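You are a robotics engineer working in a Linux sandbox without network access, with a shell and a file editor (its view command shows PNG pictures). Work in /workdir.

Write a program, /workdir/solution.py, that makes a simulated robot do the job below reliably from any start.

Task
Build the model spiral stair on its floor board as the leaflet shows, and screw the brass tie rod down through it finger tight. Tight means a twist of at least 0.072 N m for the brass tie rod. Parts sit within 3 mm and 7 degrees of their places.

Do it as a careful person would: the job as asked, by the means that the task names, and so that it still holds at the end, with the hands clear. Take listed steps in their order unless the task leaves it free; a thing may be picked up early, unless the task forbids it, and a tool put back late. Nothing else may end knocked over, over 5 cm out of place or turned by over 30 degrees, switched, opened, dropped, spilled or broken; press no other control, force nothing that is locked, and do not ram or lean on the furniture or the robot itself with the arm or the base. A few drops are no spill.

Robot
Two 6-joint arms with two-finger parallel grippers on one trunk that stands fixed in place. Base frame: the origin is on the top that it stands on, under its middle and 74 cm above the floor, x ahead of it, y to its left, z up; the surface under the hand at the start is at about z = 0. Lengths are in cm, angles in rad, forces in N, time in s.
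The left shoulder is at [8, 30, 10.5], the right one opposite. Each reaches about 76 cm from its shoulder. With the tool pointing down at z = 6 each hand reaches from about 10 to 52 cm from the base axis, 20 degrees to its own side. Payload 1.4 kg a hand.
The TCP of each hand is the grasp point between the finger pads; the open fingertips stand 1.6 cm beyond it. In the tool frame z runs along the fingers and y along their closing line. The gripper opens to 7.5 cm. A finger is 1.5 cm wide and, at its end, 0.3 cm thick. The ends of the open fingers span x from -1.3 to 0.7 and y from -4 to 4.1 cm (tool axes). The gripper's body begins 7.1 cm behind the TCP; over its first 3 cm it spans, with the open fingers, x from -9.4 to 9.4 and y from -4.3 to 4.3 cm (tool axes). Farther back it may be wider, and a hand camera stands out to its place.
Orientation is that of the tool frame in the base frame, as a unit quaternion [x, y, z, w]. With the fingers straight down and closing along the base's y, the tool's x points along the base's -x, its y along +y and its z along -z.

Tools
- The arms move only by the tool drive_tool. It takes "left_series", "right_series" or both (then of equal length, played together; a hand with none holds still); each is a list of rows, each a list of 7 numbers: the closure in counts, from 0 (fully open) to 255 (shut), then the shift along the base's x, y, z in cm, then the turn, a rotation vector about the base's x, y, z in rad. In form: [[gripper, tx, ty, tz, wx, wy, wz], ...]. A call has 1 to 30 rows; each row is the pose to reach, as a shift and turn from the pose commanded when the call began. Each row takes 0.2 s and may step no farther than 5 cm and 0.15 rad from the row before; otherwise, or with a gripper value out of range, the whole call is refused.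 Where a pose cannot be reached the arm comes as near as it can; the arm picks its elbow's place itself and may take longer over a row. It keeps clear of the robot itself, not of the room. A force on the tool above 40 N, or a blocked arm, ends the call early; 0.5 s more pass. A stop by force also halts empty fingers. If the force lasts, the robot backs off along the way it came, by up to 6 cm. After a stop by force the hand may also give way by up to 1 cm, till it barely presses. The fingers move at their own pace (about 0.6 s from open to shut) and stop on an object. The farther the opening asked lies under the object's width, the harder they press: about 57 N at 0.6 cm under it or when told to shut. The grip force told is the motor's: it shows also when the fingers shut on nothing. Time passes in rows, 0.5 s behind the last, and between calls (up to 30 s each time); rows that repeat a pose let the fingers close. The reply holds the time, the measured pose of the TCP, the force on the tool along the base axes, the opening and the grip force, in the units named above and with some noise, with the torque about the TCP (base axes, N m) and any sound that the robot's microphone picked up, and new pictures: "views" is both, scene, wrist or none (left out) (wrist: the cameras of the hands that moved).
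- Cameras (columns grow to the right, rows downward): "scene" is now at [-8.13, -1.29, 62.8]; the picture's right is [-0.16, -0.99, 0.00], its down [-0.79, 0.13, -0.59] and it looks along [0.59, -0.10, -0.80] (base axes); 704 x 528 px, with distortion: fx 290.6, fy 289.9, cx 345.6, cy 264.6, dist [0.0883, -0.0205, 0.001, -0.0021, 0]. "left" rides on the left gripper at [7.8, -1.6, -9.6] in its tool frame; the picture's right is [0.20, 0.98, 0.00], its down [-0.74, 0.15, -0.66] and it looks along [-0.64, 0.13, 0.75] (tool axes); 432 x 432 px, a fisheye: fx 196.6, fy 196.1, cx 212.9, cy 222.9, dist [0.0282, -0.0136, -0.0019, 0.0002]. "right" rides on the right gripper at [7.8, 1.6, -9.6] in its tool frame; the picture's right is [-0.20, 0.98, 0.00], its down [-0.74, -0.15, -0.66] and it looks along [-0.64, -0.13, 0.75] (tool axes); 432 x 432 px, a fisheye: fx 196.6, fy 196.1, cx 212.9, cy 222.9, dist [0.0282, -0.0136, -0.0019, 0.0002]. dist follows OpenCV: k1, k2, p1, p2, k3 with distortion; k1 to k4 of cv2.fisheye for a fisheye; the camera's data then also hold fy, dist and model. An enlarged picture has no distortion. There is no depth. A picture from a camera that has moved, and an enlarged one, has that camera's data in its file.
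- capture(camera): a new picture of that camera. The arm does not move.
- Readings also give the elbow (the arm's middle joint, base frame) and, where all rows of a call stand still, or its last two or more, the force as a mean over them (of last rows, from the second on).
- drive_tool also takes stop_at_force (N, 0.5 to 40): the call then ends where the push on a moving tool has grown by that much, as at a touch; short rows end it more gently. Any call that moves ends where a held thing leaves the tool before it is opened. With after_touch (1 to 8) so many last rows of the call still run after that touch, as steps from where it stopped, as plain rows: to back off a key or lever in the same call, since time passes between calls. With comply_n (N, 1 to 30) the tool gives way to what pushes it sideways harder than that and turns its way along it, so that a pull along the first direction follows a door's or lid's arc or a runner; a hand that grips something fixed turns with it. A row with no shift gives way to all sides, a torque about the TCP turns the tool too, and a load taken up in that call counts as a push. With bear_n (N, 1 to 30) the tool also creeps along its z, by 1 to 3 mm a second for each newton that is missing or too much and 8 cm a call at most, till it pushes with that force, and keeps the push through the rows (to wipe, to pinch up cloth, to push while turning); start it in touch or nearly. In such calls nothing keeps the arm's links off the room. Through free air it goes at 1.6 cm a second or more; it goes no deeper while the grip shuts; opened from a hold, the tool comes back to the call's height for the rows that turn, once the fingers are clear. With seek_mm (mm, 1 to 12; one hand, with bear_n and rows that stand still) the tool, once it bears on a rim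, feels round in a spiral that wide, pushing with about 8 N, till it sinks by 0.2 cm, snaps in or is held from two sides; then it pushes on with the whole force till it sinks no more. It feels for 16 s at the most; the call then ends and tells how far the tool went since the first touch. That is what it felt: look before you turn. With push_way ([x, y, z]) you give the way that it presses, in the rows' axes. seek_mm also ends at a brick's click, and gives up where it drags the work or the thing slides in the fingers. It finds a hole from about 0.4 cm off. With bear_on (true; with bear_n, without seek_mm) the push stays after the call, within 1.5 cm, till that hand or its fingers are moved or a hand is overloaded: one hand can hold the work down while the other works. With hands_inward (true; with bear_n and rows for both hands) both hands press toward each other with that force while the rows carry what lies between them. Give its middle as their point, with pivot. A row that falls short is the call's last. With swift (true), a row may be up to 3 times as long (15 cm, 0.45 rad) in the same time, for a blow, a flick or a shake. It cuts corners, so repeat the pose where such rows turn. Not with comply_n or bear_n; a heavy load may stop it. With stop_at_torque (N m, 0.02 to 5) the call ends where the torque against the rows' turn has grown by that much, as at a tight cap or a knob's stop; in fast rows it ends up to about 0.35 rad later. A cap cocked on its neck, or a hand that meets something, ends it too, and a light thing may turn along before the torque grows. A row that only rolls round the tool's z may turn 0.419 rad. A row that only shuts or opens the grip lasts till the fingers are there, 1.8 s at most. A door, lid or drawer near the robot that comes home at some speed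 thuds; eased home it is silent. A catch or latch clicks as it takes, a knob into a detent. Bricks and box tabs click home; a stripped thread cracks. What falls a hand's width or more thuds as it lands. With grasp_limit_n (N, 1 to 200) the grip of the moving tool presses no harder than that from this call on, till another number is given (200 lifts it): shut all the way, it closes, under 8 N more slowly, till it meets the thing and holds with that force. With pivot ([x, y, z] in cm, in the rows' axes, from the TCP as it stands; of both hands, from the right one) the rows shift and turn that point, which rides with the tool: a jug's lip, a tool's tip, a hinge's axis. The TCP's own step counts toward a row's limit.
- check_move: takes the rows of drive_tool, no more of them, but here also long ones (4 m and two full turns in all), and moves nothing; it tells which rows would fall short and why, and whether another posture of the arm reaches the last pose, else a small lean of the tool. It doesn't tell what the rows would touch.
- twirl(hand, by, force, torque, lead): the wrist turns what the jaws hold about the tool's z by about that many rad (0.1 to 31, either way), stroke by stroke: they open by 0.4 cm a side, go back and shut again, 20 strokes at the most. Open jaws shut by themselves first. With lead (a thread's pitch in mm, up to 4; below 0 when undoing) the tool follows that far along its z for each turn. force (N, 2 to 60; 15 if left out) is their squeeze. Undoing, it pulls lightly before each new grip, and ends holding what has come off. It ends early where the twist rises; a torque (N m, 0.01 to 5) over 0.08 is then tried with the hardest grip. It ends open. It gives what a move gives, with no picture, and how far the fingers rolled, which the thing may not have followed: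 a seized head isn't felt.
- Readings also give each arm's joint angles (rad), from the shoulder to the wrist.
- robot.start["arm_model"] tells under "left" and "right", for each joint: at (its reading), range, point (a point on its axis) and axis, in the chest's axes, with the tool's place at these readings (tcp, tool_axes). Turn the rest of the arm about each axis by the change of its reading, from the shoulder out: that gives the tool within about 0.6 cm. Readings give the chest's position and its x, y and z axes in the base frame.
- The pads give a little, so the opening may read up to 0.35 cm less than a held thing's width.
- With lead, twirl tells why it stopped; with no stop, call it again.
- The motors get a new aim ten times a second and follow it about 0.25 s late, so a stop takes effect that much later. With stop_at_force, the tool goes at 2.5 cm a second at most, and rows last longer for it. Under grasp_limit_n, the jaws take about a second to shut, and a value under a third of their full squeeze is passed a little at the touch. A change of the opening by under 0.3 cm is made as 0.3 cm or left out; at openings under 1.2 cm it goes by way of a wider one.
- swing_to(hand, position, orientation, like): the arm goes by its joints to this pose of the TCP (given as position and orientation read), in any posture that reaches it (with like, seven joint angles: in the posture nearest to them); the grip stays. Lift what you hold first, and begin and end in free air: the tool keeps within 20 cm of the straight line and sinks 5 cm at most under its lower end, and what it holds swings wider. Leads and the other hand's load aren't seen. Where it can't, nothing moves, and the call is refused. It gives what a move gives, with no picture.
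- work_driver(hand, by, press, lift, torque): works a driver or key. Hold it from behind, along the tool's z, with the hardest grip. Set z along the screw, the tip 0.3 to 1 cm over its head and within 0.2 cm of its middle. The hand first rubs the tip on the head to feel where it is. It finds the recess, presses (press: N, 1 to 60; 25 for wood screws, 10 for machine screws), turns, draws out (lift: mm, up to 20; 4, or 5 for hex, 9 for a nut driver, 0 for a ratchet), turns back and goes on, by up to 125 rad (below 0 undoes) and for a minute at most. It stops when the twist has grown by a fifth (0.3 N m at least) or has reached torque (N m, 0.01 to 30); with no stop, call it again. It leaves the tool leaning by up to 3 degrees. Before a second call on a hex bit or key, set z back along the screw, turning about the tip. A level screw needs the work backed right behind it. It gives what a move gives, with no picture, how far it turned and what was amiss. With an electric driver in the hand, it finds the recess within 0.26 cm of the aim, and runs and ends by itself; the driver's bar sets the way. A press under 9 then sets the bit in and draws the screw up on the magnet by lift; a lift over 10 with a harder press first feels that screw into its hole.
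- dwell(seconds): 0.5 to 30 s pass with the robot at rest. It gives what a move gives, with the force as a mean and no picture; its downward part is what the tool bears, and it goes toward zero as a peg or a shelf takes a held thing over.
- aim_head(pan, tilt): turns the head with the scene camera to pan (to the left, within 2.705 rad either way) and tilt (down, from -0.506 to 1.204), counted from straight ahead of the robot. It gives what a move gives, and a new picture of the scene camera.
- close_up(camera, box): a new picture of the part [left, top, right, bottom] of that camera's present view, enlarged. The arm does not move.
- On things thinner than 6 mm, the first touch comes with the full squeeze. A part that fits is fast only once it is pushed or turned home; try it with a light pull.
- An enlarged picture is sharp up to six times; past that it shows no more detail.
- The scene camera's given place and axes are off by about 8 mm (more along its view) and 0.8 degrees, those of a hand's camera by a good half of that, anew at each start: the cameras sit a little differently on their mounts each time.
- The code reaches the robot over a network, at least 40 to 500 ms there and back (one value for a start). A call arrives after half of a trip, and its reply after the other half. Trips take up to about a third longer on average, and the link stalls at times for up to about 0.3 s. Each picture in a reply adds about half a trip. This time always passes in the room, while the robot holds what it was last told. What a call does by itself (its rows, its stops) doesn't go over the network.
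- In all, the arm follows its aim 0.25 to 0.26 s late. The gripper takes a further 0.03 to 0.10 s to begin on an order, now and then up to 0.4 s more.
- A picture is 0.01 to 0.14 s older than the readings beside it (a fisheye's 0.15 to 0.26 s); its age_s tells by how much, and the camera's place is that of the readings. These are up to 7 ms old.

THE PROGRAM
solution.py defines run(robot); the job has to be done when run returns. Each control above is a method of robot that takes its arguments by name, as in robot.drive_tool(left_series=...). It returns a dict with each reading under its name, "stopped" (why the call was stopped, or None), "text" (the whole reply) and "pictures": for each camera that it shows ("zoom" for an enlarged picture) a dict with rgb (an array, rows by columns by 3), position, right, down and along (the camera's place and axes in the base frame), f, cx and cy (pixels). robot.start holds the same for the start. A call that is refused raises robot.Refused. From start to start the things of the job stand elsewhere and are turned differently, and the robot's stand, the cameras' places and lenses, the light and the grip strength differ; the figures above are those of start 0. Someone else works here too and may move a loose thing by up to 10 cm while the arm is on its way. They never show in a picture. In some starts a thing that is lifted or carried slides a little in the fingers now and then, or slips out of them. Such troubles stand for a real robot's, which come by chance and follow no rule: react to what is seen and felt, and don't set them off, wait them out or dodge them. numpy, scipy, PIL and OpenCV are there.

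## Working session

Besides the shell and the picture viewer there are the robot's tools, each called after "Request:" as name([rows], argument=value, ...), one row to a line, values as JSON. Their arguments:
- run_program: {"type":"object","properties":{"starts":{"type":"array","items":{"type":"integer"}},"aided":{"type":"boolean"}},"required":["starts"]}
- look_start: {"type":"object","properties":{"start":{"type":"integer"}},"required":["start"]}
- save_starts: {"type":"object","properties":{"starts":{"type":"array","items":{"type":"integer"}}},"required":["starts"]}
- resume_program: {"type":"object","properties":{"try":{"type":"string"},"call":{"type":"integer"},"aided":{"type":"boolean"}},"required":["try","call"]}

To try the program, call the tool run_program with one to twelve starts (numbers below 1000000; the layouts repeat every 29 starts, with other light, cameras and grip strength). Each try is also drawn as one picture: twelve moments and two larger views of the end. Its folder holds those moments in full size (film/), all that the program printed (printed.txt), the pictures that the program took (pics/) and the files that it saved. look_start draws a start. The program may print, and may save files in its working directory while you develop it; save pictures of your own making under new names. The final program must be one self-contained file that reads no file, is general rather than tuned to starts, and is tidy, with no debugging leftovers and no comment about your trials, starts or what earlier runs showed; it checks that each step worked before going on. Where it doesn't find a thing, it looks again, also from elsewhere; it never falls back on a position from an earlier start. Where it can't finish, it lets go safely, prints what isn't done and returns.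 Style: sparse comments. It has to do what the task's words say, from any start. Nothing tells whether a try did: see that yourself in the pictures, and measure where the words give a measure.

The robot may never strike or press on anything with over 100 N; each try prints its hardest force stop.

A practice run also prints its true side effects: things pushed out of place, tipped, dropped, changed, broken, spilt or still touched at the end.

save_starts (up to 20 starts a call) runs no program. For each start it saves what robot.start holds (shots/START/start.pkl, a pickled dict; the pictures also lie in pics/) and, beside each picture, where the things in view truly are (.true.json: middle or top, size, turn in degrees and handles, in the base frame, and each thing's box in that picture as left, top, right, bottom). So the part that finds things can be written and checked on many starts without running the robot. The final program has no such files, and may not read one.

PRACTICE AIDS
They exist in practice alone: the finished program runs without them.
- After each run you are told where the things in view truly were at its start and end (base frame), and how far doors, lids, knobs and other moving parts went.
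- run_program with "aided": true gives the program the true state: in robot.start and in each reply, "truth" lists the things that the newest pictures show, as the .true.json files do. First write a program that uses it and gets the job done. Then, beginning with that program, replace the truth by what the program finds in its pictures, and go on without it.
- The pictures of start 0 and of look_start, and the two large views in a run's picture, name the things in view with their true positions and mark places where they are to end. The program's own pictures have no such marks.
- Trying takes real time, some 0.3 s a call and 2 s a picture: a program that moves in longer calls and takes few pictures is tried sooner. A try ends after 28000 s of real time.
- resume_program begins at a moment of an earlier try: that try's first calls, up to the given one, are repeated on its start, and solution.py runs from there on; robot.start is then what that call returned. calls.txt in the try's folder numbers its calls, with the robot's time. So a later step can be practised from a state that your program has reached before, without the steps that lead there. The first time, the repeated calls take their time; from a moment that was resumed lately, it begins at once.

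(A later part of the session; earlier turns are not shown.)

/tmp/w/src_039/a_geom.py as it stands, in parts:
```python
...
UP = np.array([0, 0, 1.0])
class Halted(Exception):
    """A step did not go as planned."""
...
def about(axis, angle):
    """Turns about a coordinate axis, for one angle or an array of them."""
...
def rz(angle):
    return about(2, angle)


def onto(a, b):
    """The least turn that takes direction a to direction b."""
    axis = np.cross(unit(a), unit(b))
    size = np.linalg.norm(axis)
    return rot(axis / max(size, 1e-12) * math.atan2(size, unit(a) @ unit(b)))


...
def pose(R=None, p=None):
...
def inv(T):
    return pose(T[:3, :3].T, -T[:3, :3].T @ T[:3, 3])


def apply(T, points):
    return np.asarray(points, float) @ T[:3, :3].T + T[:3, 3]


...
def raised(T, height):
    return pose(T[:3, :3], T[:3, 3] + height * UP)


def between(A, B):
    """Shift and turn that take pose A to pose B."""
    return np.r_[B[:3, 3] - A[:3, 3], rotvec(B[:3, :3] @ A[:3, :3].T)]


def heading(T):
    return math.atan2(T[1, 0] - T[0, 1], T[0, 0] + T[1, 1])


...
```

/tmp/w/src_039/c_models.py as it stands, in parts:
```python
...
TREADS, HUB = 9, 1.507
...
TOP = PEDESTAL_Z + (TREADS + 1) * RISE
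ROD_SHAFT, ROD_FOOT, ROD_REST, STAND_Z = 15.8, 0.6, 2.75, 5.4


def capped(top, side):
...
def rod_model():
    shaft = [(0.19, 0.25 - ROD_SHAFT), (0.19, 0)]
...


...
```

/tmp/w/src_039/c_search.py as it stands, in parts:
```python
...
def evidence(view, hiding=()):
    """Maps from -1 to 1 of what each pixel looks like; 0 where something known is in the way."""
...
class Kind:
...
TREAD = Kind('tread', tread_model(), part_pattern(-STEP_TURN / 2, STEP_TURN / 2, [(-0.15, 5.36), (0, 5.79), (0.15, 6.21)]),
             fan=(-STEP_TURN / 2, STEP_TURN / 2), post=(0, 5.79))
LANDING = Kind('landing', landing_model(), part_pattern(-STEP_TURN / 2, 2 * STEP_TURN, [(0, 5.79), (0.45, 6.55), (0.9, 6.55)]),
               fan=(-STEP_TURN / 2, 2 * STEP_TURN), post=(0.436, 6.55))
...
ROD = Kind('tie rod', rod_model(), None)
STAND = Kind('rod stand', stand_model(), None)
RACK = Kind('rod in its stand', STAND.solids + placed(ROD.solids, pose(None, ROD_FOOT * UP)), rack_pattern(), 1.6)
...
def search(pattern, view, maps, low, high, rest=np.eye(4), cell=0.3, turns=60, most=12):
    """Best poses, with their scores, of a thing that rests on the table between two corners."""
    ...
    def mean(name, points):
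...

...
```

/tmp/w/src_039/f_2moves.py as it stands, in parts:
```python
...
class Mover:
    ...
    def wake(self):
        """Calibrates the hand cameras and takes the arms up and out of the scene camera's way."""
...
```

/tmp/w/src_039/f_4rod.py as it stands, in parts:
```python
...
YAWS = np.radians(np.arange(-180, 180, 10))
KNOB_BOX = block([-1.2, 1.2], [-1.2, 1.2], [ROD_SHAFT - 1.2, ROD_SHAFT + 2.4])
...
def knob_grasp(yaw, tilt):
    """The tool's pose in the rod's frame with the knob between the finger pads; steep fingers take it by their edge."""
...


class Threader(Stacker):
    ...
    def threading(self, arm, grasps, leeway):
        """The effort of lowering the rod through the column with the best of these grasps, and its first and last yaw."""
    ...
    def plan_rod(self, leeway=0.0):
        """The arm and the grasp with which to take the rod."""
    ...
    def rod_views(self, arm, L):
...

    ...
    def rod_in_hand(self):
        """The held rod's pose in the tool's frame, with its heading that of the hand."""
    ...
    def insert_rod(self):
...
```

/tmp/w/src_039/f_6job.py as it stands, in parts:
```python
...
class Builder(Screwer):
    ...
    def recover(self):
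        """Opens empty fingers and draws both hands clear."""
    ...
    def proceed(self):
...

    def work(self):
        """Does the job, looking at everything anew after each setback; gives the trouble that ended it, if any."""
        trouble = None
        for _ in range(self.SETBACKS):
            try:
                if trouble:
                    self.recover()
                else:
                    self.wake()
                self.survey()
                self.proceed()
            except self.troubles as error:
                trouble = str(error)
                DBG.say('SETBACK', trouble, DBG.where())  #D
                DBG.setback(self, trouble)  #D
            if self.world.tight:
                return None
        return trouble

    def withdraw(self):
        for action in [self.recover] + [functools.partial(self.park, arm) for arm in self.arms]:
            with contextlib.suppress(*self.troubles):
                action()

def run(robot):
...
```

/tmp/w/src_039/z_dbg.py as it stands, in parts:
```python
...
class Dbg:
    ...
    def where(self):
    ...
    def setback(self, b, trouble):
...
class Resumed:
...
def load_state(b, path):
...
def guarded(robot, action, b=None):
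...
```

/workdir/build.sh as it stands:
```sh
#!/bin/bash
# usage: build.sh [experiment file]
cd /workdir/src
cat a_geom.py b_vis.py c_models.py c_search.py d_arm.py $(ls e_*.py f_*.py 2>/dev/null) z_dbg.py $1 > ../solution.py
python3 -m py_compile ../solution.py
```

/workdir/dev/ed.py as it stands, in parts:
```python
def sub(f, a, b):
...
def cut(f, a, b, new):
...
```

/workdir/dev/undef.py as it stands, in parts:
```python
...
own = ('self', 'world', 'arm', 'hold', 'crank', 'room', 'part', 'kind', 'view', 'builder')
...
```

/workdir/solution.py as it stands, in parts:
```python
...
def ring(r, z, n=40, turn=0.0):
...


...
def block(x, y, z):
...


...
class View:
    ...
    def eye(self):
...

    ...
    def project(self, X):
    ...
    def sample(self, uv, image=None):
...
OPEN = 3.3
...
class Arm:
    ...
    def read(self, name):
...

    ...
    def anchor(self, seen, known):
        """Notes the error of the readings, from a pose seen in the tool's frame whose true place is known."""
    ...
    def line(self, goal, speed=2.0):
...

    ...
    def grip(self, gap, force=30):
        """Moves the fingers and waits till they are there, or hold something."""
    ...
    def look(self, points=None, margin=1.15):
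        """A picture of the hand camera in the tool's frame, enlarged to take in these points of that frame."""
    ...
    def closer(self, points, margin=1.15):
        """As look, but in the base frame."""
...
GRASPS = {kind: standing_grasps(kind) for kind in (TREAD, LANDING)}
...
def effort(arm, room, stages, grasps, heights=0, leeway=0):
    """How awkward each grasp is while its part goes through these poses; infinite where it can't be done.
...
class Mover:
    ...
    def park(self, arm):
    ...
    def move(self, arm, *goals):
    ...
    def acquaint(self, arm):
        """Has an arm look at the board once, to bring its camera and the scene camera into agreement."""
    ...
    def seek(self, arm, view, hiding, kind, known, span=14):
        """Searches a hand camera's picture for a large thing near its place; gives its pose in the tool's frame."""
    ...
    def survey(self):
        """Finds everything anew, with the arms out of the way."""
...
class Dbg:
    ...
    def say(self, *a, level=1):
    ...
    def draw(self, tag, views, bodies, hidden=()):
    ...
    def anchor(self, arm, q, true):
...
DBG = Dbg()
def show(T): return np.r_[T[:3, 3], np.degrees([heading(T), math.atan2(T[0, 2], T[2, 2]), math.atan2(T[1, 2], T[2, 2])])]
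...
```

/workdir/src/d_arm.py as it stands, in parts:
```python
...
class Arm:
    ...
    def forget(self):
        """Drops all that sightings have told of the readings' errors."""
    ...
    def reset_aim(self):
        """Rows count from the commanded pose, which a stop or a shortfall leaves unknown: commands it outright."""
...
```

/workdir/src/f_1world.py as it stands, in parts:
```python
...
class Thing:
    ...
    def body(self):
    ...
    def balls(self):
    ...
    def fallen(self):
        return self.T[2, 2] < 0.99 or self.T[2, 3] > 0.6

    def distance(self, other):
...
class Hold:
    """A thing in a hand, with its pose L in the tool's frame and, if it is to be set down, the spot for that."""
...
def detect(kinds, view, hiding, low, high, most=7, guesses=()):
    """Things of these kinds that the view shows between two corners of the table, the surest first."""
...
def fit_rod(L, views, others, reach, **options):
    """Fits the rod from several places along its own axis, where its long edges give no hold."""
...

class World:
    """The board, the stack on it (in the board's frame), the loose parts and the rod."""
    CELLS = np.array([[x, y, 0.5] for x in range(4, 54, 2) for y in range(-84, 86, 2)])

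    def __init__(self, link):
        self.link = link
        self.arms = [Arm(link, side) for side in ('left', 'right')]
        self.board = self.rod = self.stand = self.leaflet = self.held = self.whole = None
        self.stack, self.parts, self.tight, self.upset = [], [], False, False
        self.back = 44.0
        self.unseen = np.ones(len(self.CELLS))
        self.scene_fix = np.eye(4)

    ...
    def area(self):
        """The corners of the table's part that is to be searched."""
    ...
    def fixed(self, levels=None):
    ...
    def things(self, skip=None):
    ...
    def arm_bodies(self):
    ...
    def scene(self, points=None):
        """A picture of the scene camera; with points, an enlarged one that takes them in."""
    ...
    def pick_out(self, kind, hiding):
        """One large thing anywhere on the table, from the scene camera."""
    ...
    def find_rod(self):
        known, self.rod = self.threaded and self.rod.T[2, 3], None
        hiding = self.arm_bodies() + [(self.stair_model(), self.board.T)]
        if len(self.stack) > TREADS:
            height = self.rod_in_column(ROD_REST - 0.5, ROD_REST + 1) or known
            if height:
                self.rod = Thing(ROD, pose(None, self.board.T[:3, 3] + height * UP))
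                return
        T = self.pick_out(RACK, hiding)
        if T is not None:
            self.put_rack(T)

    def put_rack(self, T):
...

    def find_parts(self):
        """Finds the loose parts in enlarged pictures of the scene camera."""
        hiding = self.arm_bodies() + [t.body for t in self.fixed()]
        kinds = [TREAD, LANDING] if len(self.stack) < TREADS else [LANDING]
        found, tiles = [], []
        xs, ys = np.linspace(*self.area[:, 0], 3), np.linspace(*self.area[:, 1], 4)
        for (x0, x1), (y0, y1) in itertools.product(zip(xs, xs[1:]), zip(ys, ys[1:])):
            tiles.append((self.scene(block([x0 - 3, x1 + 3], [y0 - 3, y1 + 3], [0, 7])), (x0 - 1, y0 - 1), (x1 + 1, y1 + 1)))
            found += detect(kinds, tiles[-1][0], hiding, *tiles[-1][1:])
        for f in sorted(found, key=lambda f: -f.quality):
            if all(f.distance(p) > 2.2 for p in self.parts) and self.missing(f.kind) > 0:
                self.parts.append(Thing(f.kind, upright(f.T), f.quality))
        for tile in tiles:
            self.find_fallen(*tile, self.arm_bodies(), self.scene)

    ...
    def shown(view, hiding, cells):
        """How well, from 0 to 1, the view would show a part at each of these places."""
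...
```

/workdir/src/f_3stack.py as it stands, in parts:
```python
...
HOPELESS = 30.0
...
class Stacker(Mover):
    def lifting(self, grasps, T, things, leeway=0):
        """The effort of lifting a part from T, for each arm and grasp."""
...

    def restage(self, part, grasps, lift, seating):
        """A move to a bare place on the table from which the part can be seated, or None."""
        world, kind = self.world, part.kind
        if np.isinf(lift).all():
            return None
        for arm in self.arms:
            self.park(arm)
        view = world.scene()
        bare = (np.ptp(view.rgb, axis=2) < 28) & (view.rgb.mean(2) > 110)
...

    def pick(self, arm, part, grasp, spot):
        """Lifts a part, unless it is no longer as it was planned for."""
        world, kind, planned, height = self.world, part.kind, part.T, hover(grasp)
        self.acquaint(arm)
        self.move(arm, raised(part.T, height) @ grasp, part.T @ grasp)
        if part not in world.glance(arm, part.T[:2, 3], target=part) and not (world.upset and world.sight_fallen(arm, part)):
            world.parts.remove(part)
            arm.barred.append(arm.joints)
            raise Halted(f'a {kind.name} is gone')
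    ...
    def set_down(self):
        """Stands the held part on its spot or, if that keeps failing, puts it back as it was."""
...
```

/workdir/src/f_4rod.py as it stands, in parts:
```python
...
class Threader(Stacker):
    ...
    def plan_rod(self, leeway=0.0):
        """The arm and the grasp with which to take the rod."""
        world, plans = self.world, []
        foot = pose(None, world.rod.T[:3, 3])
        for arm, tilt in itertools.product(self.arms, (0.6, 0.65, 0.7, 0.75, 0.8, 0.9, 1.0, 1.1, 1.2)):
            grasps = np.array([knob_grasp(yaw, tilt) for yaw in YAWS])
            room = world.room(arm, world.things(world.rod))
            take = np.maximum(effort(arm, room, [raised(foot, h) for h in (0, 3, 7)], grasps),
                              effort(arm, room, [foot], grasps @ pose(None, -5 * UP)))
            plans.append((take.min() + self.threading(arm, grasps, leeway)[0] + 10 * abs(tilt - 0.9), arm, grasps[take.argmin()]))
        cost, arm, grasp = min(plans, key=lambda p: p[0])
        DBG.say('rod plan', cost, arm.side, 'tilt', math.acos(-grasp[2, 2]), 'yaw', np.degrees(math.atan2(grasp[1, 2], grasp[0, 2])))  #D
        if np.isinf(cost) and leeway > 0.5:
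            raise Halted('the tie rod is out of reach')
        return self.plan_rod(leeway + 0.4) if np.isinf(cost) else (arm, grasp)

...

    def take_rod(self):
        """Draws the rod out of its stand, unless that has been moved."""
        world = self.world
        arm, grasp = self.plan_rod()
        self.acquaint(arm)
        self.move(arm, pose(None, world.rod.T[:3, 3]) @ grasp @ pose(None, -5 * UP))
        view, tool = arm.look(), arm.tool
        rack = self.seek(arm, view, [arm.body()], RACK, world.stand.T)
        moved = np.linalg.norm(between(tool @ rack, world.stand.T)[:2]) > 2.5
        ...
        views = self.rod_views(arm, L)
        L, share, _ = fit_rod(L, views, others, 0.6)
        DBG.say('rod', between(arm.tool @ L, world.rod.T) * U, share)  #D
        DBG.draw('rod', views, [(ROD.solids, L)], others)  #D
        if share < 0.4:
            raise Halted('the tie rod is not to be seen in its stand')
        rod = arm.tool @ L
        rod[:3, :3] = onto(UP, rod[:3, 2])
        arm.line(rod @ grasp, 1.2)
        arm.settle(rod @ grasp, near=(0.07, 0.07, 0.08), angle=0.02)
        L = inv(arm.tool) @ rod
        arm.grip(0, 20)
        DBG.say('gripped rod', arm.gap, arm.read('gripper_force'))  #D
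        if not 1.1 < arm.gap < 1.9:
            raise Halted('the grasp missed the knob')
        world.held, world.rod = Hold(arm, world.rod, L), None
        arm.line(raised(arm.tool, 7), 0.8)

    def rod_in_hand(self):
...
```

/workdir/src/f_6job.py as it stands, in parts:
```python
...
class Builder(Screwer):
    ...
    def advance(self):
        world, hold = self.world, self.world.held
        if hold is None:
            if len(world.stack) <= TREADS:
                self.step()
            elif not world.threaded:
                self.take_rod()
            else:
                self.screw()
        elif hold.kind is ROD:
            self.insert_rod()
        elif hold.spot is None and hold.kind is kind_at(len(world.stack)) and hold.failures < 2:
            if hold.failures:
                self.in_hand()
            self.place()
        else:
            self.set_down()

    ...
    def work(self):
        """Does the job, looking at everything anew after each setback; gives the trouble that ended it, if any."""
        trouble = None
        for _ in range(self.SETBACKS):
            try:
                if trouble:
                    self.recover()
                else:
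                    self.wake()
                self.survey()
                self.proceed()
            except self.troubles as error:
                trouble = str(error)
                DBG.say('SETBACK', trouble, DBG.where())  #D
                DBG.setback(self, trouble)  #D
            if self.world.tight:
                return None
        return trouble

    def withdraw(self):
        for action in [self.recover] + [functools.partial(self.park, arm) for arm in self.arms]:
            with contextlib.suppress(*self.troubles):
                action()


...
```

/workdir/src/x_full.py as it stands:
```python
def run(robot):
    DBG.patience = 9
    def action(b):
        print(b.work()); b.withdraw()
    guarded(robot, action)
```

```bash
cd /workdir && cat src/c_search.py; sed -n 1,50p src/b_vis.py
```

```text
# ---------------------------------------------------------------- finding things on the table

def evidence(view, hiding=()):
    """Maps from -1 to 1 of what each pixel looks like; 0 where something known is in the way."""
    r, g, b = np.moveaxis(cv2.GaussianBlur(view.rgb, (0, 0), 0.6), 2, 0)
    total = r + g + b
    orange = 2 * np.minimum(1.3 * (r - g), g - b) / (total + 40)
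    wood = np.clip((orange - 0.13) / 0.08, -1, 1)
    dark = np.minimum(np.clip((250 - total) / 70, -1, 1), -wood)
    red = np.clip(((r - g - 2 * np.abs(g - b)) / (total + 40) - 0.08) / 0.06, -1, 1)
    yellow = np.minimum(np.clip(((g - b - 1.25 * (r - g)) / (total + 40) - 0.005) / 0.02, -1, 1),
                        np.clip(((r - b) / (total + 40) - 0.09) / 0.04, -1, 1))
    uv = np.stack(np.meshgrid(np.arange(view.w), np.arange(view.h)), -1)
    coarse = uv[1::3, 1::3]
    material = cast(hiding, view.eye, view.rays(coarse.reshape(-1, 2)))[1].reshape(coarse.shape[:2])
    table, ground = (view.inside(uv, 1) & (cv2.resize(np.float32(np.isin(material, free)), (view.w, view.h)) > 0.9)
                     for free in ([TABLE], [TABLE, FLOOR, RED]))
    thin = np.clip(cv2.morphologyEx(total, cv2.MORPH_BLACKHAT, np.ones((7, 7))) / (total + 60) * 3 - 0.6, -0.5, 1)
    maps = {'wood': wood, 'dark': dark, 'red': red, 'yellow': yellow, 'rail': cv2.dilate(wood, np.ones((5, 5)))}
    return {'steel': dark * ground, 'post': cv2.dilate(thin, np.ones((5, 5))) * ground, **{name: m * table for name, m in maps.items()}}


def part_pattern(a0, a1, rail):
    """Groups of a part's points, each with its map and weight."""
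    fan = np.linspace(a0 + 0.13, a1 - 0.13, 2 if a1 < 0.5 else 5)
    beside = [polar(r, a + side * 0.6 / r, 0.2) for r in (2.5, 3.7, 5) for a, side in ((a0, -1), (a1, 1))]
    return [('wood', 0.3, [polar(r, a, 0.3) for r in (2.6, 3.8, 5.0) for a in fan]),
            ('dark', 0.3, list(ring(0.7, 0.9, 6))),
            ('wood', -0.2, beside + [polar(6.4, a, 0.2) for a in fan]),
            ('dark', -0.15, list(ring(1.9, 0.6, 8))),
            ('rail', 0.05, [polar(6, a, z) for a, z in rail])]


def board_pattern():
    across = np.linspace(-8, 8, 6)
    return [('wood', 0.3, [[x, y, FLOOR_Z] for x in (-8.2, -4, 4, 7) for y in (-7, -3.5, 0, 8.2)]),
            ('dark', 0.15, list(ring(0.6, 2.7, 6))),
            ('red', 0.15, [polar(r, math.radians(115), FLOOR_Z) for r in (4.2, 5.1, 6)]),
            ('wood', -0.2, [[-10.2, t, 0.5] for t in across] + [[t, 10.2, 0.5] for t in across]),
            ('wood', -0.2, [[8.5, t, 5] for t in across] + [[t, -8.5, 5] for t in np.linspace(-1, 7, 6)])]


def rack_pattern():
    return [('yellow', 0.2, list(ring(0.3, 16.3, 5))),
            ('rail', 0.15, [[0, 0, z] for z in np.arange(7, 15.5, 1.2)]),
            ('yellow', 0.3, list(ring(1.4, STAND_Z - 0.3, 4, np.pi / 4)) + list(ring(2.3, 0.5, 4, np.pi / 4))),
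            ('yellow', -0.35, list(ring(1.7, 16.3, 8)) + list(ring(1.3, 12, 6)) + list(ring(4.2, 0, 8)))]


def on_leaflet(spots):
    return [[0.447 * up, left, 0.894 * up] for left, up in spots]


def leaflet_pattern():
    """The three strongly coloured drawings on the stair's leaflet, and the paper round them."""
    return [('wood', 0.35, on_leaflet([(-14.3 + u, 4.6 + v) for u in (-2.6, 0, 2.6) for v in (-2.6, 2.6)])),
            ('wood', 0.2, on_leaflet([(16.3 + u, 20.7 + v) for u, v in ((-1.5, -0.5), (0, -0.7), (2, 0), (1, 2))])),
            ('wood', 0.1, on_leaflet([(-2.5, 2.3), (-0.5, 2.4), (-3.5, 3.5)])),
            ('wood', -0.35, on_leaflet([(-19, 4.6), (-9.6, 4.6), (-14.3, 0), (-14.3, 9.2), (16.3, 25.5), (16.3, 17.8),
                                        (20.7, 21), (3, 3), (-6.5, 3)]))]


def seen_pattern(solids, eye):
    """The pattern of the board with all that stands on it, as it shows from this place in its frame."""
    rng = np.random.default_rng(0)
    aims = np.vstack([rng.uniform([-12, -12, 0], [12, 12, 0], (500, 3)), rng.uniform([-6, -6, 2], [6, 6, TOP], (300, 3))])
    rays = unit(aims - eye)
    depth, material, _ = cast([(solids, np.eye(4))], eye, rays)
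    points = np.where(np.isinf(depth)[:, None], aims, eye + rays * np.minimum(depth, 1e3)[:, None])
    groups = [('wood', 0.4, np.isin(material, (FLOOR, WOOD))), ('dark', 0.1, material == BLACK), ('red', 0.05, material == RED),
              ('wood', -0.15, material == WALL), ('wood', -0.3, np.isinf(depth) & (aims[:, 2] == 0))]
    return [(name, weight, points[chosen][:int(200 * abs(weight))]) for name, weight, chosen in groups if chosen.any()]


class Kind:
    def __init__(self, name, solids, pattern, cell=0.9, fan=None, post=None):
        self.name, self.solids, self.pattern, self.fan, self.post = name, solids, pattern, fan, post
        self.balls = dots(solids, cell)
        self.skin = fan and dots(solids, 0.4)[:, :3]


TREAD = Kind('tread', tread_model(), part_pattern(-STEP_TURN / 2, STEP_TURN / 2, [(-0.15, 5.36), (0, 5.79), (0.15, 6.21)]),
             fan=(-STEP_TURN / 2, STEP_TURN / 2), post=(0, 5.79))
LANDING = Kind('landing', landing_model(), part_pattern(-STEP_TURN / 2, 2 * STEP_TURN, [(0, 5.79), (0.45, 6.55), (0.9, 6.55)]),
               fan=(-STEP_TURN / 2, 2 * STEP_TURN), post=(0.436, 6.55))
BOARD = Kind('floor board', board_model(), board_pattern(), 1.0)
ROD = Kind('tie rod', rod_model(), None)
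STAND = Kind('rod stand', stand_model(), None)
RACK = Kind('rod in its stand', STAND.solids + placed(ROD.solids, pose(None, ROD_FOOT * UP)), rack_pattern(), 1.6)
LEAFLET = Kind('leaflet', [Solid(np.add(block([0, 0.3], [-21, 21], [0])[:, None], on_leaflet([(0, 0), (0, 29.7)])).reshape(-1, 3), TABLE)],
               leaflet_pattern(), 2.0)


def search(pattern, view, maps, low, high, rest=np.eye(4), cell=0.3, turns=60, most=12):
    """Best poses, with their scores, of a thing that rests on the table between two corners."""
    groups = [(name, weight / len(points), apply(rest, points)) for name, weight, points in pattern]
    pad = int(max(np.linalg.norm(points[:, :2], axis=1).max() for _, _, points in groups) / cell) + 2
    nx, ny = (np.subtract(high, low) / cell).astype(int) + 1
    x, y = np.meshgrid(low[0] + np.arange(-pad, nx + pad) * cell, low[1] + np.arange(-pad, ny + pad) * cell, indexing='ij')
    layers = {}
    best, best_turn = np.full((nx, ny), -9, np.float32), np.zeros((nx, ny))
    for turn in np.arange(turns) * 2 * np.pi / turns:
        score = np.zeros((nx, ny), np.float32)
        for name, weight, points in groups:
            for i, j, k in np.round(points @ rz(turn).T / cell).astype(int):
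                if (name, weight, k) not in layers:
                    uv = view.project(np.stack([x, y, np.full(x.shape, k * cell)], -1))
                    layers[name, weight, k] = np.float32(weight) * view.sample(uv, maps[name])
                score += layers[name, weight, k][pad + i:pad + i + nx, pad + j:pad + j + ny]
        best_turn[score > best] = turn
        best = np.maximum(best, score)
    found = []
    for _ in range(most):
        i, j = np.unravel_index(best.argmax(), best.shape)
        top = np.where(np.hypot(x - x[pad + i, 0], y - y[0, pad + j])[pad:-pad, pad:-pad] < 2, best, -9)
        ii, jj = np.nonzero((top > best[i, j] - 0.02) & (np.abs(wrap(best_turn - best_turn[i, j])) < 0.3))
        turn = np.angle(np.exp(1j * best_turn[ii, jj]).sum())
        found.append((float(best[i, j]), pose(rz(turn), [low[0] + ii.mean() * cell, low[1] + jj.mean() * cell, 0]) @ rest))
        best[top > -9] = -9
    return found


def likeness(kind, R, hubs, view, maps):
    """How much of the picture a part would account for with each of these turns and places of its hub's middle."""
    def mean(name, points):
        return view.sample(view.project(hubs[:, None] + (points - HUB_MIDDLE) @ R.transpose(0, 2, 1)), maps[name]).mean(1)

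    plate, rail = np.array(kind.pattern[0][2]), np.array(kind.pattern[-1][2])
    facing = (unit(view.eye - hubs) * R[:, :, 2]).sum(1)
    area = 1.5 + np.abs(facing) * 12 * np.ptp(kind.fan)
    return (area * np.where(facing > 0, mean('wood', plate), mean('steel', plate)) + 2 * mean('rail', rail)
            + 4 * mean('steel', HUB_MIDDLE + 0.65 * np.vstack([np.eye(3), -np.eye(3)]))
            + 3 * mean('post', np.linspace(polar(6, kind.post[0], 0.8), polar(6, kind.post[0], 5), 6)))


def search_fallen(kind, view, maps, spot, most=8):
    """Likely poses of a part that lies anyhow with its hub or the underside of its plate at this spot."""
    rng, n, kept, tries = np.random.default_rng(0), 6000, 60, 40
    R = Rotation.from_quat(rng.normal(size=(n, 4))).as_matrix()
    hubs = spot - R @ polar(3.5, np.mean(kind.fan), -0.7) * (rng.random((n, 1)) < 0.3)
    best = np.argsort(-likeness(kind, R, hubs, view, maps))[:kept]
    for spread in (0.3, 0.25, 0.18, 0.12, 0.08, 0.05):
        size = spread * (np.arange(kept * tries) % tries > 0)[:, None]
        R = Rotation.from_rotvec(rng.normal(size=(kept * tries, 3)) * size).as_matrix() @ np.repeat(R[best], tries, 0)
        hubs = np.repeat(hubs[best], tries, 0) + rng.normal(size=(kept * tries, 2)) * 1.5 * size @ view.T[:3, :2].T
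        score = likeness(kind, R, hubs, view, maps)
        best = score.reshape(kept, tries).argmax(1) + np.arange(kept) * tries
    found = []
    for i in best[np.argsort(-score[best])]:
        if all(np.linalg.norm(T[:3, :3] - R[i]) > 0.35 for T in found):
            found.append(pose(R[i], hubs[i] - R[i] @ HUB_MIDDLE))
    return found[:most]


def dark_spots(view, maps, low, high, most=4):
    """Places between two corners of the table where something dark and about as large as a hub may lie."""
    x, y = np.meshgrid(np.arange(low[0] - 4, high[0] + 4, 0.25), np.arange(low[1] - 4, high[1] + 4, 0.25))
    places = np.stack([x, y, np.full(x.shape, 1.5)], -1)
    dark = np.maximum(view.sample(view.project(places), maps['steel']), 0)
    blob = cv2.GaussianBlur(dark, (0, 0), 2) - 1.2 * cv2.GaussianBlur(dark, (0, 0), 10)
    peaks = (blob == cv2.dilate(blob, np.ones((13, 13)))) & (blob > 0.3) & ((places[..., :2] > low) & (places[..., :2] < high)).all(-1)
    return places[peaks][np.argsort(-blob[peaks])[:most]]
# ---------------------------------------------------------------- solids

TABLE, BLACK, WOOD, EDGE, STEEL, SHINY, FLOOR, PLINTH, WALL, RED, BRASS, HAND, BLOCK, BORE, SLATE = range(15)
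COLOURS = np.array([[170, 170, 170], [38, 36, 36], [160, 105, 45], [130, 78, 28], [135, 135, 138], [0, 0, 0],
                    [170, 105, 42], [70, 38, 15], [110, 105, 105], [135, 45, 50], [135, 100, 25], [42, 42, 42],
                    [165, 135, 85], [15, 15, 15], [60, 60, 64]], float)


class Solid:
    """A convex solid; paint gives a face's material from its normal."""

    def __init__(self, points, paint, outline=True):
        self.points = np.array(points, float)
        self.outline = outline
        hull = ConvexHull(self.points)
        planes, face = [], []
        for e in hull.equations:
            same = [i for i, p in enumerate(planes) if np.abs(p - e).max() < 1e-6]
            if not same:
                planes.append(e)
            face.append(same[0] if same else len(planes) - 1)
        planes = np.array(planes)
        self.normals, self.offsets = planes[:, :3], -planes[:, 3]
        self.material = np.array([paint(n) if callable(paint) else paint for n in self.normals])
        edges = []
        for s, (tri, near) in enumerate(zip(hull.simplices, hull.neighbors)):
            for k in range(3):
                if face[s] < face[near[k]]:
                    edges.append([tri[k - 1], tri[k - 2], face[s], face[near[k]]])
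        self.edges = np.array(edges)
        self.sharp = (self.normals[self.edges[:, 2]] * self.normals[self.edges[:, 3]]).sum(1) < 0.82
        self.centre = (self.points.min(0) + self.points.max(0)) / 2
        self.radius = np.linalg.norm(self.points - self.centre, axis=1).max()


def ring(r, z, n=40, turn=0.0):
    a = turn + np.arange(n) * 2 * np.pi / n
    r = r / math.sqrt(math.cos(np.pi / n)) if n > 4 else r * math.sqrt(2)
    return np.c_[r * np.cos(a), r * np.sin(a), np.full(n, z)]


def turned(profile, n=40, turn=0.0):
    return np.vstack([ring(r, z, n, turn) for r, z in profile])


def block(x, y, z):
    return np.array([[a, b, c] for a in x for b in y for c in z], float)


def tube(a, b, r, n=12):
```

```bash
cd /workdir && python3 - <<'E'
exec(open('/workdir/dev/ed.py').read())
cut('f_3stack.py','''    def restage(self''','''    def pick(self''','''    def bare_places(self, foot, others, own=None):
        """Random poses on the table at which these points find it bare, or taken only by the thing that is to go there."""
        world = self.world
        for arm in self.arms:
            self.park(arm)
        view, hiding = world.scene(), world.arm_bodies()
        bare = (np.ptp(view.rgb, axis=2) < 28) & (view.rgb.mean(2) > 110)
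        taken = np.vstack([t.balls for t in others])[:, :2]
        for x, y, turn in self.rng.uniform([10, world.area[0, 1] + 8, -np.pi], [world.back - 4, world.area[1, 1] - 8, np.pi], (3000, 3)):
            T = pose(rz(turn), [x, y, 0])
            points = apply(T, foot)
            free = view.sample(view.project(points), bare * 1.0) > 0.9
            if own:
                free |= cdist(points[:, :2], own.balls[:, :2]).min(1) < 1.5
            if free.all() and cdist(points[:, :2], taken).min() > 2 and world.shown(view, hiding, T[None, :3, 3])[0] == 1:
                yield T

    def restage(self, part, grasps, lift, seating):
        """A move to a bare place on the table from which the part can be seated, or None."""
        world, kind = self.world, part.kind
        if np.isinf(lift).all():
            return None
        others = [t for t in world.parts if t is not part] + world.fixed(TREADS)
        foot, best = kind.balls[kind.balls[:, 2] < 1, :3], (np.inf, None)
        for tried, T in enumerate(self.bare_places(np.vstack([ring(2.5, 0, 8), 1.3 * foot, foot]), others, part)):
            there = self.lifting(GRASPS[kind].poses, T, others)
            first = lift + grasps.cost + (self.lifting(grasps.puts, T, others) if part.fallen else there)
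            cost = 0.5 * first.min() + min((there + seating).min(), 2 * HOPELESS + 0.2 * np.linalg.norm(T[:2, 3] - [26, 0]))
            if cost < best[0]:
                a, g = np.unravel_index(first.argmin(), first.shape)
                best = cost, (self.arms[a], part, grasps.poses[g], T)
            if tried > (150 if best[0] < HOPELESS else 500):
                break
        DBG.say('restage', kind.name, show(part.T), best[0], best[1] and show(best[1][3]))  #D
        return best[1]

''')
sub('c_models.py','''ROD_SHAFT, ROD_FOOT, ROD_REST, STAND_Z = 15.8, 0.6, 2.75, 5.4
''','''ROD_SHAFT, ROD_FOOT, ROD_REST, STAND_Z = 15.8, 0.6, 2.75, 5.4
ROD_LYING = pose(about(1, 1.53), [-9, 0, 0.15])
''')
sub('c_search.py','''def on_leaflet(spots):''','''def rod_pattern():
    """The rod as it shows when it lies on its x side."""
    shaft = np.arange(1, 15, 1.2)
    return [('yellow', 0.3, [[0, y, ROD_SHAFT + z] for y in (-0.3, 0.3) for z in (0.3, 0.9)]),
            ('rail', 0.35, [[0, 0, z] for z in shaft]),
            ('rail', -0.2, [[0, y, z] for y in (-1.3, 1.3) for z in shaft[::2]]),
            ('yellow', -0.15, [[0, y, ROD_SHAFT + z] for y, z in ((-2, 0.6), (2, 0.6), (-1.5, 2.5), (1.5, 2.5), (0, 3.5))])]


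def on_leaflet(spots):''')
sub('c_search.py',"ROD = Kind('tie rod', rod_model(), None)","ROD = Kind('tie rod', rod_model(), rod_pattern())")
sub('f_1world.py','''        T = self.pick_out(RACK, hiding)
        if T is not None:
            self.put_rack(T)
''','''        T = self.lying_rod(hiding) if self.upset else None
        if T is not None:
            self.rod = Thing(ROD, T)
            return
        T = self.pick_out(RACK, hiding)
        if T is not None:
            self.put_rack(T)

    def lying_rod(self, hiding):
        """The rod's pose if the scene camera shows it lying on the table."""
        for view, low, high in self.tiles():
            score, T = search(ROD.pattern, view, evidence(view, hiding), low, high, ROD_LYING, turns=180, most=1)[0]
            DBG.say('   lying rod', score, T[:3, 3], T[:3, 2])  #D
            if score > 0.55:
                close = self.scene(apply(T, block([-3, 3], [-3, 3], [-2, ROD_SHAFT + 4])))
                T, share, agree = fit_rod(T, [close], hiding, 0.75)
                DBG.say('   lying rod fit', T[:3, 3], T[:3, 2], share, agree)  #D
                DBG.draw('lying', [close], [(ROD.solids, T)], hiding)  #D
                if share > 0.6 and agree > 60:
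                    return laid_flat(T, close.eye)
        return None
''')
sub('f_1world.py','''class World:''','''def laid_flat(T, eye):
    """The rod's pose with both ends slid along their lines of sight to where they rest on the table."""
    ends = np.outer([0, ROD_SHAFT], UP)
    heights, rays = apply(ROD_LYING, ends)[:, 2:], apply(T, ends) - eye
    tip, knob = eye + rays * (heights - eye[2]) / rays[:, 2:]
    R = rz(math.atan2(knob[1] - tip[1], knob[0] - tip[0])) @ ROD_LYING[:3, :3]
    return pose(R, knob - R @ ends[1])


class World:''')
cut('f_1world.py','''    def find_parts(self):''','''        for f in sorted(found, key=lambda f: -f.quality):
            if all(f.distance(p) > 2.2 for p in self.parts)''','''    def tiles(self):
        """Enlarged pictures of the scene camera that cover the table, each with the corners of its share."""
        xs, ys = np.linspace(*self.area[:, 0], 3), np.linspace(*self.area[:, 1], 4)
        return [(self.scene(block([x0 - 3, x1 + 3], [y0 - 3, y1 + 3], [0, 7])), (x0 - 1, y0 - 1), (x1 + 1, y1 + 1))
                for (x0, x1), (y0, y1) in itertools.product(zip(xs, xs[1:]), zip(ys, ys[1:]))]

    def find_parts(self):
        hiding, tiles = self.arm_bodies() + [t.body for t in self.fixed()], self.tiles()
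        kinds = [TREAD, LANDING] if len(self.stack) < TREADS else [LANDING]
        found = [f for view, low, high in tiles for f in detect(kinds, view, hiding, low, high)]
''')
sub('f_1world.py','''        T = self.lying_rod(hiding) if self.upset else None
''','''        T = self.lying_rod(hiding) if self.rod_drawn else None
''')
sub('f_1world.py','''        self.stack, self.parts, self.tight, self.upset = [], [], False, False
''','''        self.stack, self.parts = [], []
        self.tight = self.upset = self.rod_drawn = False
''')
cut('f_4rod.py','''        foot = pose(None, world.rod.T[:3, 3])''','''        cost, arm, grasp = min(plans''','''        foot, lying = world.rod.T, world.rod.fallen
        for arm, tilt in itertools.product(self.arms, (0.6, 0.65, 0.7, 0.75, 0.8, 0.9, 1.0, 1.1, 1.2)):
            grasps = np.array([knob_grasp(yaw, tilt) for yaw in YAWS])
            takes = knob_grasp(0, tilt)[None] if lying else grasps
            room = world.room(arm, world.things(world.rod))
            take = np.maximum(effort(arm, room, [raised(foot, h) for h in (0, 3, 7)], takes, 0, leeway * lying),
                              effort(arm, room, [foot], takes @ pose(None, -5 * UP), 0, leeway * lying))
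            plans.append((take.min() + self.threading(arm, grasps, leeway)[0] + 10 * abs(tilt - 0.9), arm, takes[take.argmin()]))
''')
cut('f_4rod.py','''    def take_rod(self):''','''        arm.line(rod @ grasp, 1.2)''','''    def sight_standing(self, arm):
        """The pose of the rod in its stand; None if that has been moved."""
        world = self.world
        view, tool = arm.look(), arm.tool
        rack = self.seek(arm, view, [arm.body()], RACK, world.stand.T)
        moved = np.linalg.norm(between(tool @ rack, world.stand.T)[:2]) > 2.5
        world.put_rack(tool @ rack if moved else pose(rz(heading(tool @ rack)), world.stand.T[:3, 3]))
        DBG.say('rack', between(tool @ rack, world.stand.T) * U)  #D
        DBG.draw('rack', [view], [(RACK.solids, rack)], [arm.body()])  #D
        arm.anchor(rack, world.stand.T)
        if moved:
            return None
        L = inv(arm.tool) @ world.rod.T
        others = [arm.body(), (STAND.solids, rack)]
        views = self.rod_views(arm, L)
        L, share, _ = fit_rod(L, views, others, 0.6)
        DBG.say('rod', between(arm.tool @ L, world.rod.T) * U, share)  #D
        DBG.draw('rod', views, [(ROD.solids, L)], others)  #D
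        if share < 0.4:
            raise Halted('the tie rod is not to be seen in its stand')
        return pose(onto(UP, (arm.tool @ L)[:3, 2]), (arm.tool @ L)[:3, 3])

    def sight_lying(self, arm):
        """The pose of the rod on the table, a little high so that the fingertips stay off that."""
        view, hiding, known = arm.look().moved(arm.tool), [(arm.body()[0], arm.tool)], self.world.rod.T
        middle = (known @ inv(ROD_LYING))[:2, 3]
        T = search(ROD.pattern, view, evidence(view, hiding), middle - 3, middle + 3, ROD_LYING, turns=180, most=1)[0][1]
        T = fit_rod(T, [view], hiding, 0.75)[0]
        views = [view, arm.closer(apply(T, KNOB_BOX), 1.5)]
        T, share, _ = fit_rod(T, views, hiding, 0.3)
        DBG.say('lying', between(T, known) * U, share, apply(T, ROD_SHAFT * UP))  #D
        DBG.draw('lying', views, [(ROD.solids, T)], hiding)  #D
        if share < 0.6:
            arm.barred.append(arm.joints)
            raise Halted('the tie rod is not to be seen on the table')
        return raised(T @ pose(rz(math.atan2(-T[2, 1], -T[2, 0]))), 0.15)

    def take_rod(self):
        world = self.world
        arm, grasp = self.plan_rod()
        self.acquaint(arm)
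        self.move(arm, world.rod.T @ grasp @ pose(None, -5 * UP))
        rod = self.sight_lying(arm) if world.rod.fallen else self.sight_standing(arm)
        if rod is None:
            return
''')
sub('f_4rod.py','''        world.held, world.rod = Hold(arm, world.rod, L), None
        arm.line(raised(arm.tool, 7), 0.8)
''','''        world.held, world.rod, world.rod_drawn = Hold(arm, world.rod, L), None, True
        arm.line(raised(arm.tool, 7), 0.8)

    def lay_rod(self):
        """Lays the held rod on a bare place, tip first and with the knob as low as the hand can bring it."""
        world, hold = self.world, self.world.held
        arm, leans = hold.arm, np.array([1.5, 1.4, 1.25, 1.1])
        L = hold.L @ pose(rz(math.atan2(hold.L[2, 1], hold.L[2, 0])))
        grasps = np.array([pose(about(1, lean), ROD_LYING[:3, 3] + 0.3 * UP) @ inv(L) for lean in leans])
        room, foot = world.room(arm, world.things()), block(np.linspace(-11, 11, 12), [-3, 0, 3], [0])
        plans = [(cost, T @ grasp) for T in itertools.islice(self.bare_places(foot, world.things()), 200)
                 for cost, grasp in zip(effort(arm, room, [T, raised(T, 8)], grasps) - 20 * leans, grasps)]
        cost, goal = min(plans, key=lambda p: p[0])
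        DBG.say('lay rod', cost, len(plans), (goal @ L)[:3, 3], (goal @ L)[:3, 2])  #D
        if np.isinf(cost):
            raise Halted('there is no place for the tie rod')
        self.move(arm, raised(goal, 8), goal)
        arm.line(goal, 0.8)
        arm.grip(OPEN)
        world.held = None
        arm.line(raised(goal, 8))
        self.survey()
''')
sub('f_1world.py','''        return self.T[2, 2] < 0.99 or self.T[2, 3] > 0.6
''','''        return self.T[2, 2] < 0.99 or self.kind is not ROD and self.T[2, 3] > 0.6
''')
sub('f_6job.py','''        elif hold.kind is ROD:
            self.insert_rod()
''','''        elif hold.kind is ROD:
            self.insert_rod() if hold.failures < 5 else self.lay_rod()
''')
sub('f_6job.py','''                trouble = str(error)
''','''                trouble, earlier = str(error), trouble
                if trouble == earlier and not self.world.held:
                    for arm in self.arms:
                        arm.forget()
''')
cut('f_6job.py','''    def withdraw(self):''','''def run(robot):''','''    def let_go(self):
        hold = self.world.held
        if hold:
            self.lay_rod() if hold.kind is ROD else self.set_down()

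    def withdraw(self):
        """Puts down what a hand may still hold, and takes both arms out of the way."""
        for action in [self.recover, self.let_go] * 3 + [functools.partial(self.park, arm) for arm in self.arms]:
            with contextlib.suppress(*self.troubles):
                action()


''')
E
./build.sh x_full.py && python3 dev/undef.py solution.py | grep -v "unused local"; grep -n "def about" -A8 src/a_geom.py; cat dev/final.py
```

```text
unused globals ['Resumed', 'load_state', 'os', 'run', 'standing_grasps']
unused methods []
46:def about(axis, angle):
47-    """Turns about a coordinate axis, for one angle or an array of them."""
48-    c, s = np.cos(angle), np.sin(angle)
49-    i, j = (axis + 1) % 3, (axis + 2) % 3
50-    R = np.zeros(np.shape(angle) + (3, 3))
51-    R[..., axis, axis], R[..., i, i], R[..., j, j], R[..., i, j], R[..., j, i] = 1, c, c, -s, s
52-    return R
53-
54-
import re, subprocess
names = 'a_geom b_vis c_models c_search d_arm e_plan f_1world f_2moves f_3stack f_4rod f_5screw f_6job'.split()
text = '\n\n'.join(open(f'/workdir/src/{n}.py').read().strip('\n') + '\n' for n in names)
lines = [l for l in text.split('\n') if not l.rstrip().endswith('#D')]
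out = '\n'.join(lines)
assert 'DBG' not in out and 'save_state' not in out
open('/workdir/solution.py', 'w').write(out)
subprocess.run(['python3', '-m', 'py_compile', '/workdir/solution.py'], check=True)
print(len(lines), 'lines, longest', max(map(len, lines)))
```

```bash
cd /workdir && python3 - <<'E'
exec(open('/workdir/dev/ed.py').read())
cut('f_6job.py','''    def work(self):''','''    def let_go(self):''','''    def work(self):
        """Does the job, looking at everything anew after each setback; gives the trouble that ended it, if any."""
        trouble = earlier = None
        for _ in range(self.SETBACKS):
            try:
                if trouble:
                    self.recover()
                    if trouble == earlier and not self.world.held:
                        for arm in self.arms:
                            arm.forget()
                else:
                    self.wake()
                self.survey()
                self.proceed()
            except self.troubles as error:
                trouble, earlier = str(error), trouble
                DBG.say('SETBACK', trouble, DBG.where())  #D
                DBG.setback(self, trouble)  #D
            if self.world.tight:
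                return None
        return trouble

''')
E
for s in 19 20 21 22 24 25 27 28; do echo $s $(grep -B1 "rod plan" runs/037_start$s/log.txt | head -2 | cut -c1-80); done
cat > src/x_exp19.py <<'E'
def run(robot):
    b = Builder(Resumed(robot, START))
    load_state(b, STATE)
    def action(b):
        for arm in b.arms:
            arm.aim = arm.joints; arm.reset_aim()
        DBG.patience = 4
        b.take_rod(); b.rod_in_hand()
        b.lay_rod()
        b.wake = lambda: None
        print(b.work()); b.withdraw()
    guarded(robot, action, b)
E
```

```text
19 [459 626s] STATE 0459 [459 626s] rod plan 7.993 left tilt 1.0 yaw 20.0
20 [455 564s] STATE 0455 [455 564s] rod plan 7.934 left tilt 0.8 yaw 20.0
21 [428 648s] STATE 0428 [428 648s] rod plan 8.71 right tilt 0.9 yaw 40.0
22 [412 530s] STATE 0412 [412 530s] rod plan 4.627 left tilt 0.9 yaw 40.0
24 [412 742s] STATE 0412 [412 742s] rod plan 4.656 left tilt 0.9 yaw -40.0
25 [412 535s] STATE 0412 [412 535s] rod plan 4.848 left tilt 0.9 yaw -50.0
27 [386 480s] STATE 0386 [386 480s] rod plan 8.342 right tilt 0.9 yaw 40.0
28 [442 612s] STATE 0442 [442 612s] rod plan 8.96 right tilt 0.9 yaw 40.0
```

```bash
cd /workdir && sed -i "s|START|27|; s|STATE|'/workdir/runs/037_start27/state_0386.pkl'|" src/x_exp19.py && ./build.sh x_exp19.py && python3 dev/undef.py solution.py | grep -v "unused local"
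```

```text
unused globals ['os', 'run', 'standing_grasps']
unused methods []
```

Request:
resume_program(try="037_start27", call=386, aided=true)

```text
start 27: the program ran to its end; ended at 1065 s after 339 calls; force stops 0; side effects: none; picture: runs/040_start27/film.png
truly, at the start (base frame, cm): stair floor board middle [32.5, -8.5, 3.2], turned -81.0 degrees; stair tread middle [12.6, 2.9, 3.3], turned 179.0 degrees; stair tread middle [16.1, -8.1, 3.3], turned 116.0 degrees; stair tread middle [33.2, 28.0, 3.3], turned -9.0 degrees; stair tread middle [30.0, -25.9, 3.3], turned -169.0 degrees; stair tread middle [38.7, 17.8, 3.3], turned -27.0 degrees; stair tread middle [14.6, -17.6, 3.3], turned 108.0 degrees; stair tread middle [41.7, 8.8, 3.3], turned 96.0 degrees; stair tread middle [38.4, -29.0, 3.3], turned 75.0 degrees; stair tread middle [20.2, 9.8, 3.3], turned 157.0 degrees; stair landing middle [50.1, -25.4, 3.4], turned -95.0 degrees; brass tie rod middle [25.4, 19.1, 9.6], turned 90.0 degrees; fire log pack middle [35.0, 35.0, 0.9], turned -82.0 degrees; brick panel pack middle [24.5, 35.0, 0.8], turned -10.0 degrees; brown card box right lid wing middle [32.5, 45.9, 0.2], turned to 0.0 degrees (shut 90.0, open 0.0); brown card box right back ear middle [23.8, 44.8, 0.2], turned to 0.0 degrees (shut 90.0, open 0.0)
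truly, at the end (base frame, cm): stair floor board middle [32.4, -8.4, 3.2], turned -82.0 degrees; stair tread middle [31.5, -10.8, 11.0], turned -111.0 degrees; stair tread middle [35.0, -8.0, 17.0], turned 8.0 degrees; stair tread middle [34.0, -10.4, 14.0], turned -51.0 degrees; stair tread middle [32.8, -10.9, 12.5], turned -81.0 degrees; stair tread middle [34.8, -9.3, 15.5], turned -21.0 degrees; stair tread middle [30.4, -10.0, 9.5], turned -140.0 degrees; stair tread middle [34.4, -6.8, 18.5], turned 38.0 degrees; stair tread middle [29.8, -8.7, 8.0], turned -171.0 degrees; stair tread middle [30.0, -7.4, 6.5], turned 158.0 degrees; stair landing middle [31.7, -5.2, 20.0], turned 67.0 degrees; brass tie rod middle [32.4, -8.4, 11.3], turned 73.0 degrees; brown card box back wall middle [23.8, 55.0, 0.2], turned to -0.0 degrees (shut 90.0, open 0.0); brown card box middle [14.8, 55.0, 0.2], turned -90.0 degrees; brown card box right back ear middle [23.8, 44.8, 0.2], turned to 0.0 degrees (shut 90.0, open 0.0); brown card box lid middle [32.3, 55.0, 0.2], turned to -0.0 degrees (shut 90.0, open 0.0)
truly, parts that move: brown card box right lid wing turns from 90 (shut) to 0 (open) degrees: 0 at the start, 0 to 0 on the way, 0 at the end; brown card box right back ear turns from 90 (shut) to 0 (open) degrees: 0 at the start, 0 to 0 on the way, 0 at the end; brown card box back wall turns from 90 (shut) to 0 (open) degrees: -0 at the start, -0 to -0 on the way, -0 at the end; brown card box lid turns from 90 (shut) to 0 (open) degrees: -0 at the start, -0 to -0 on the way, -0 at the end
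None
real 1531 cpu 39 stack 10 tight True []
```

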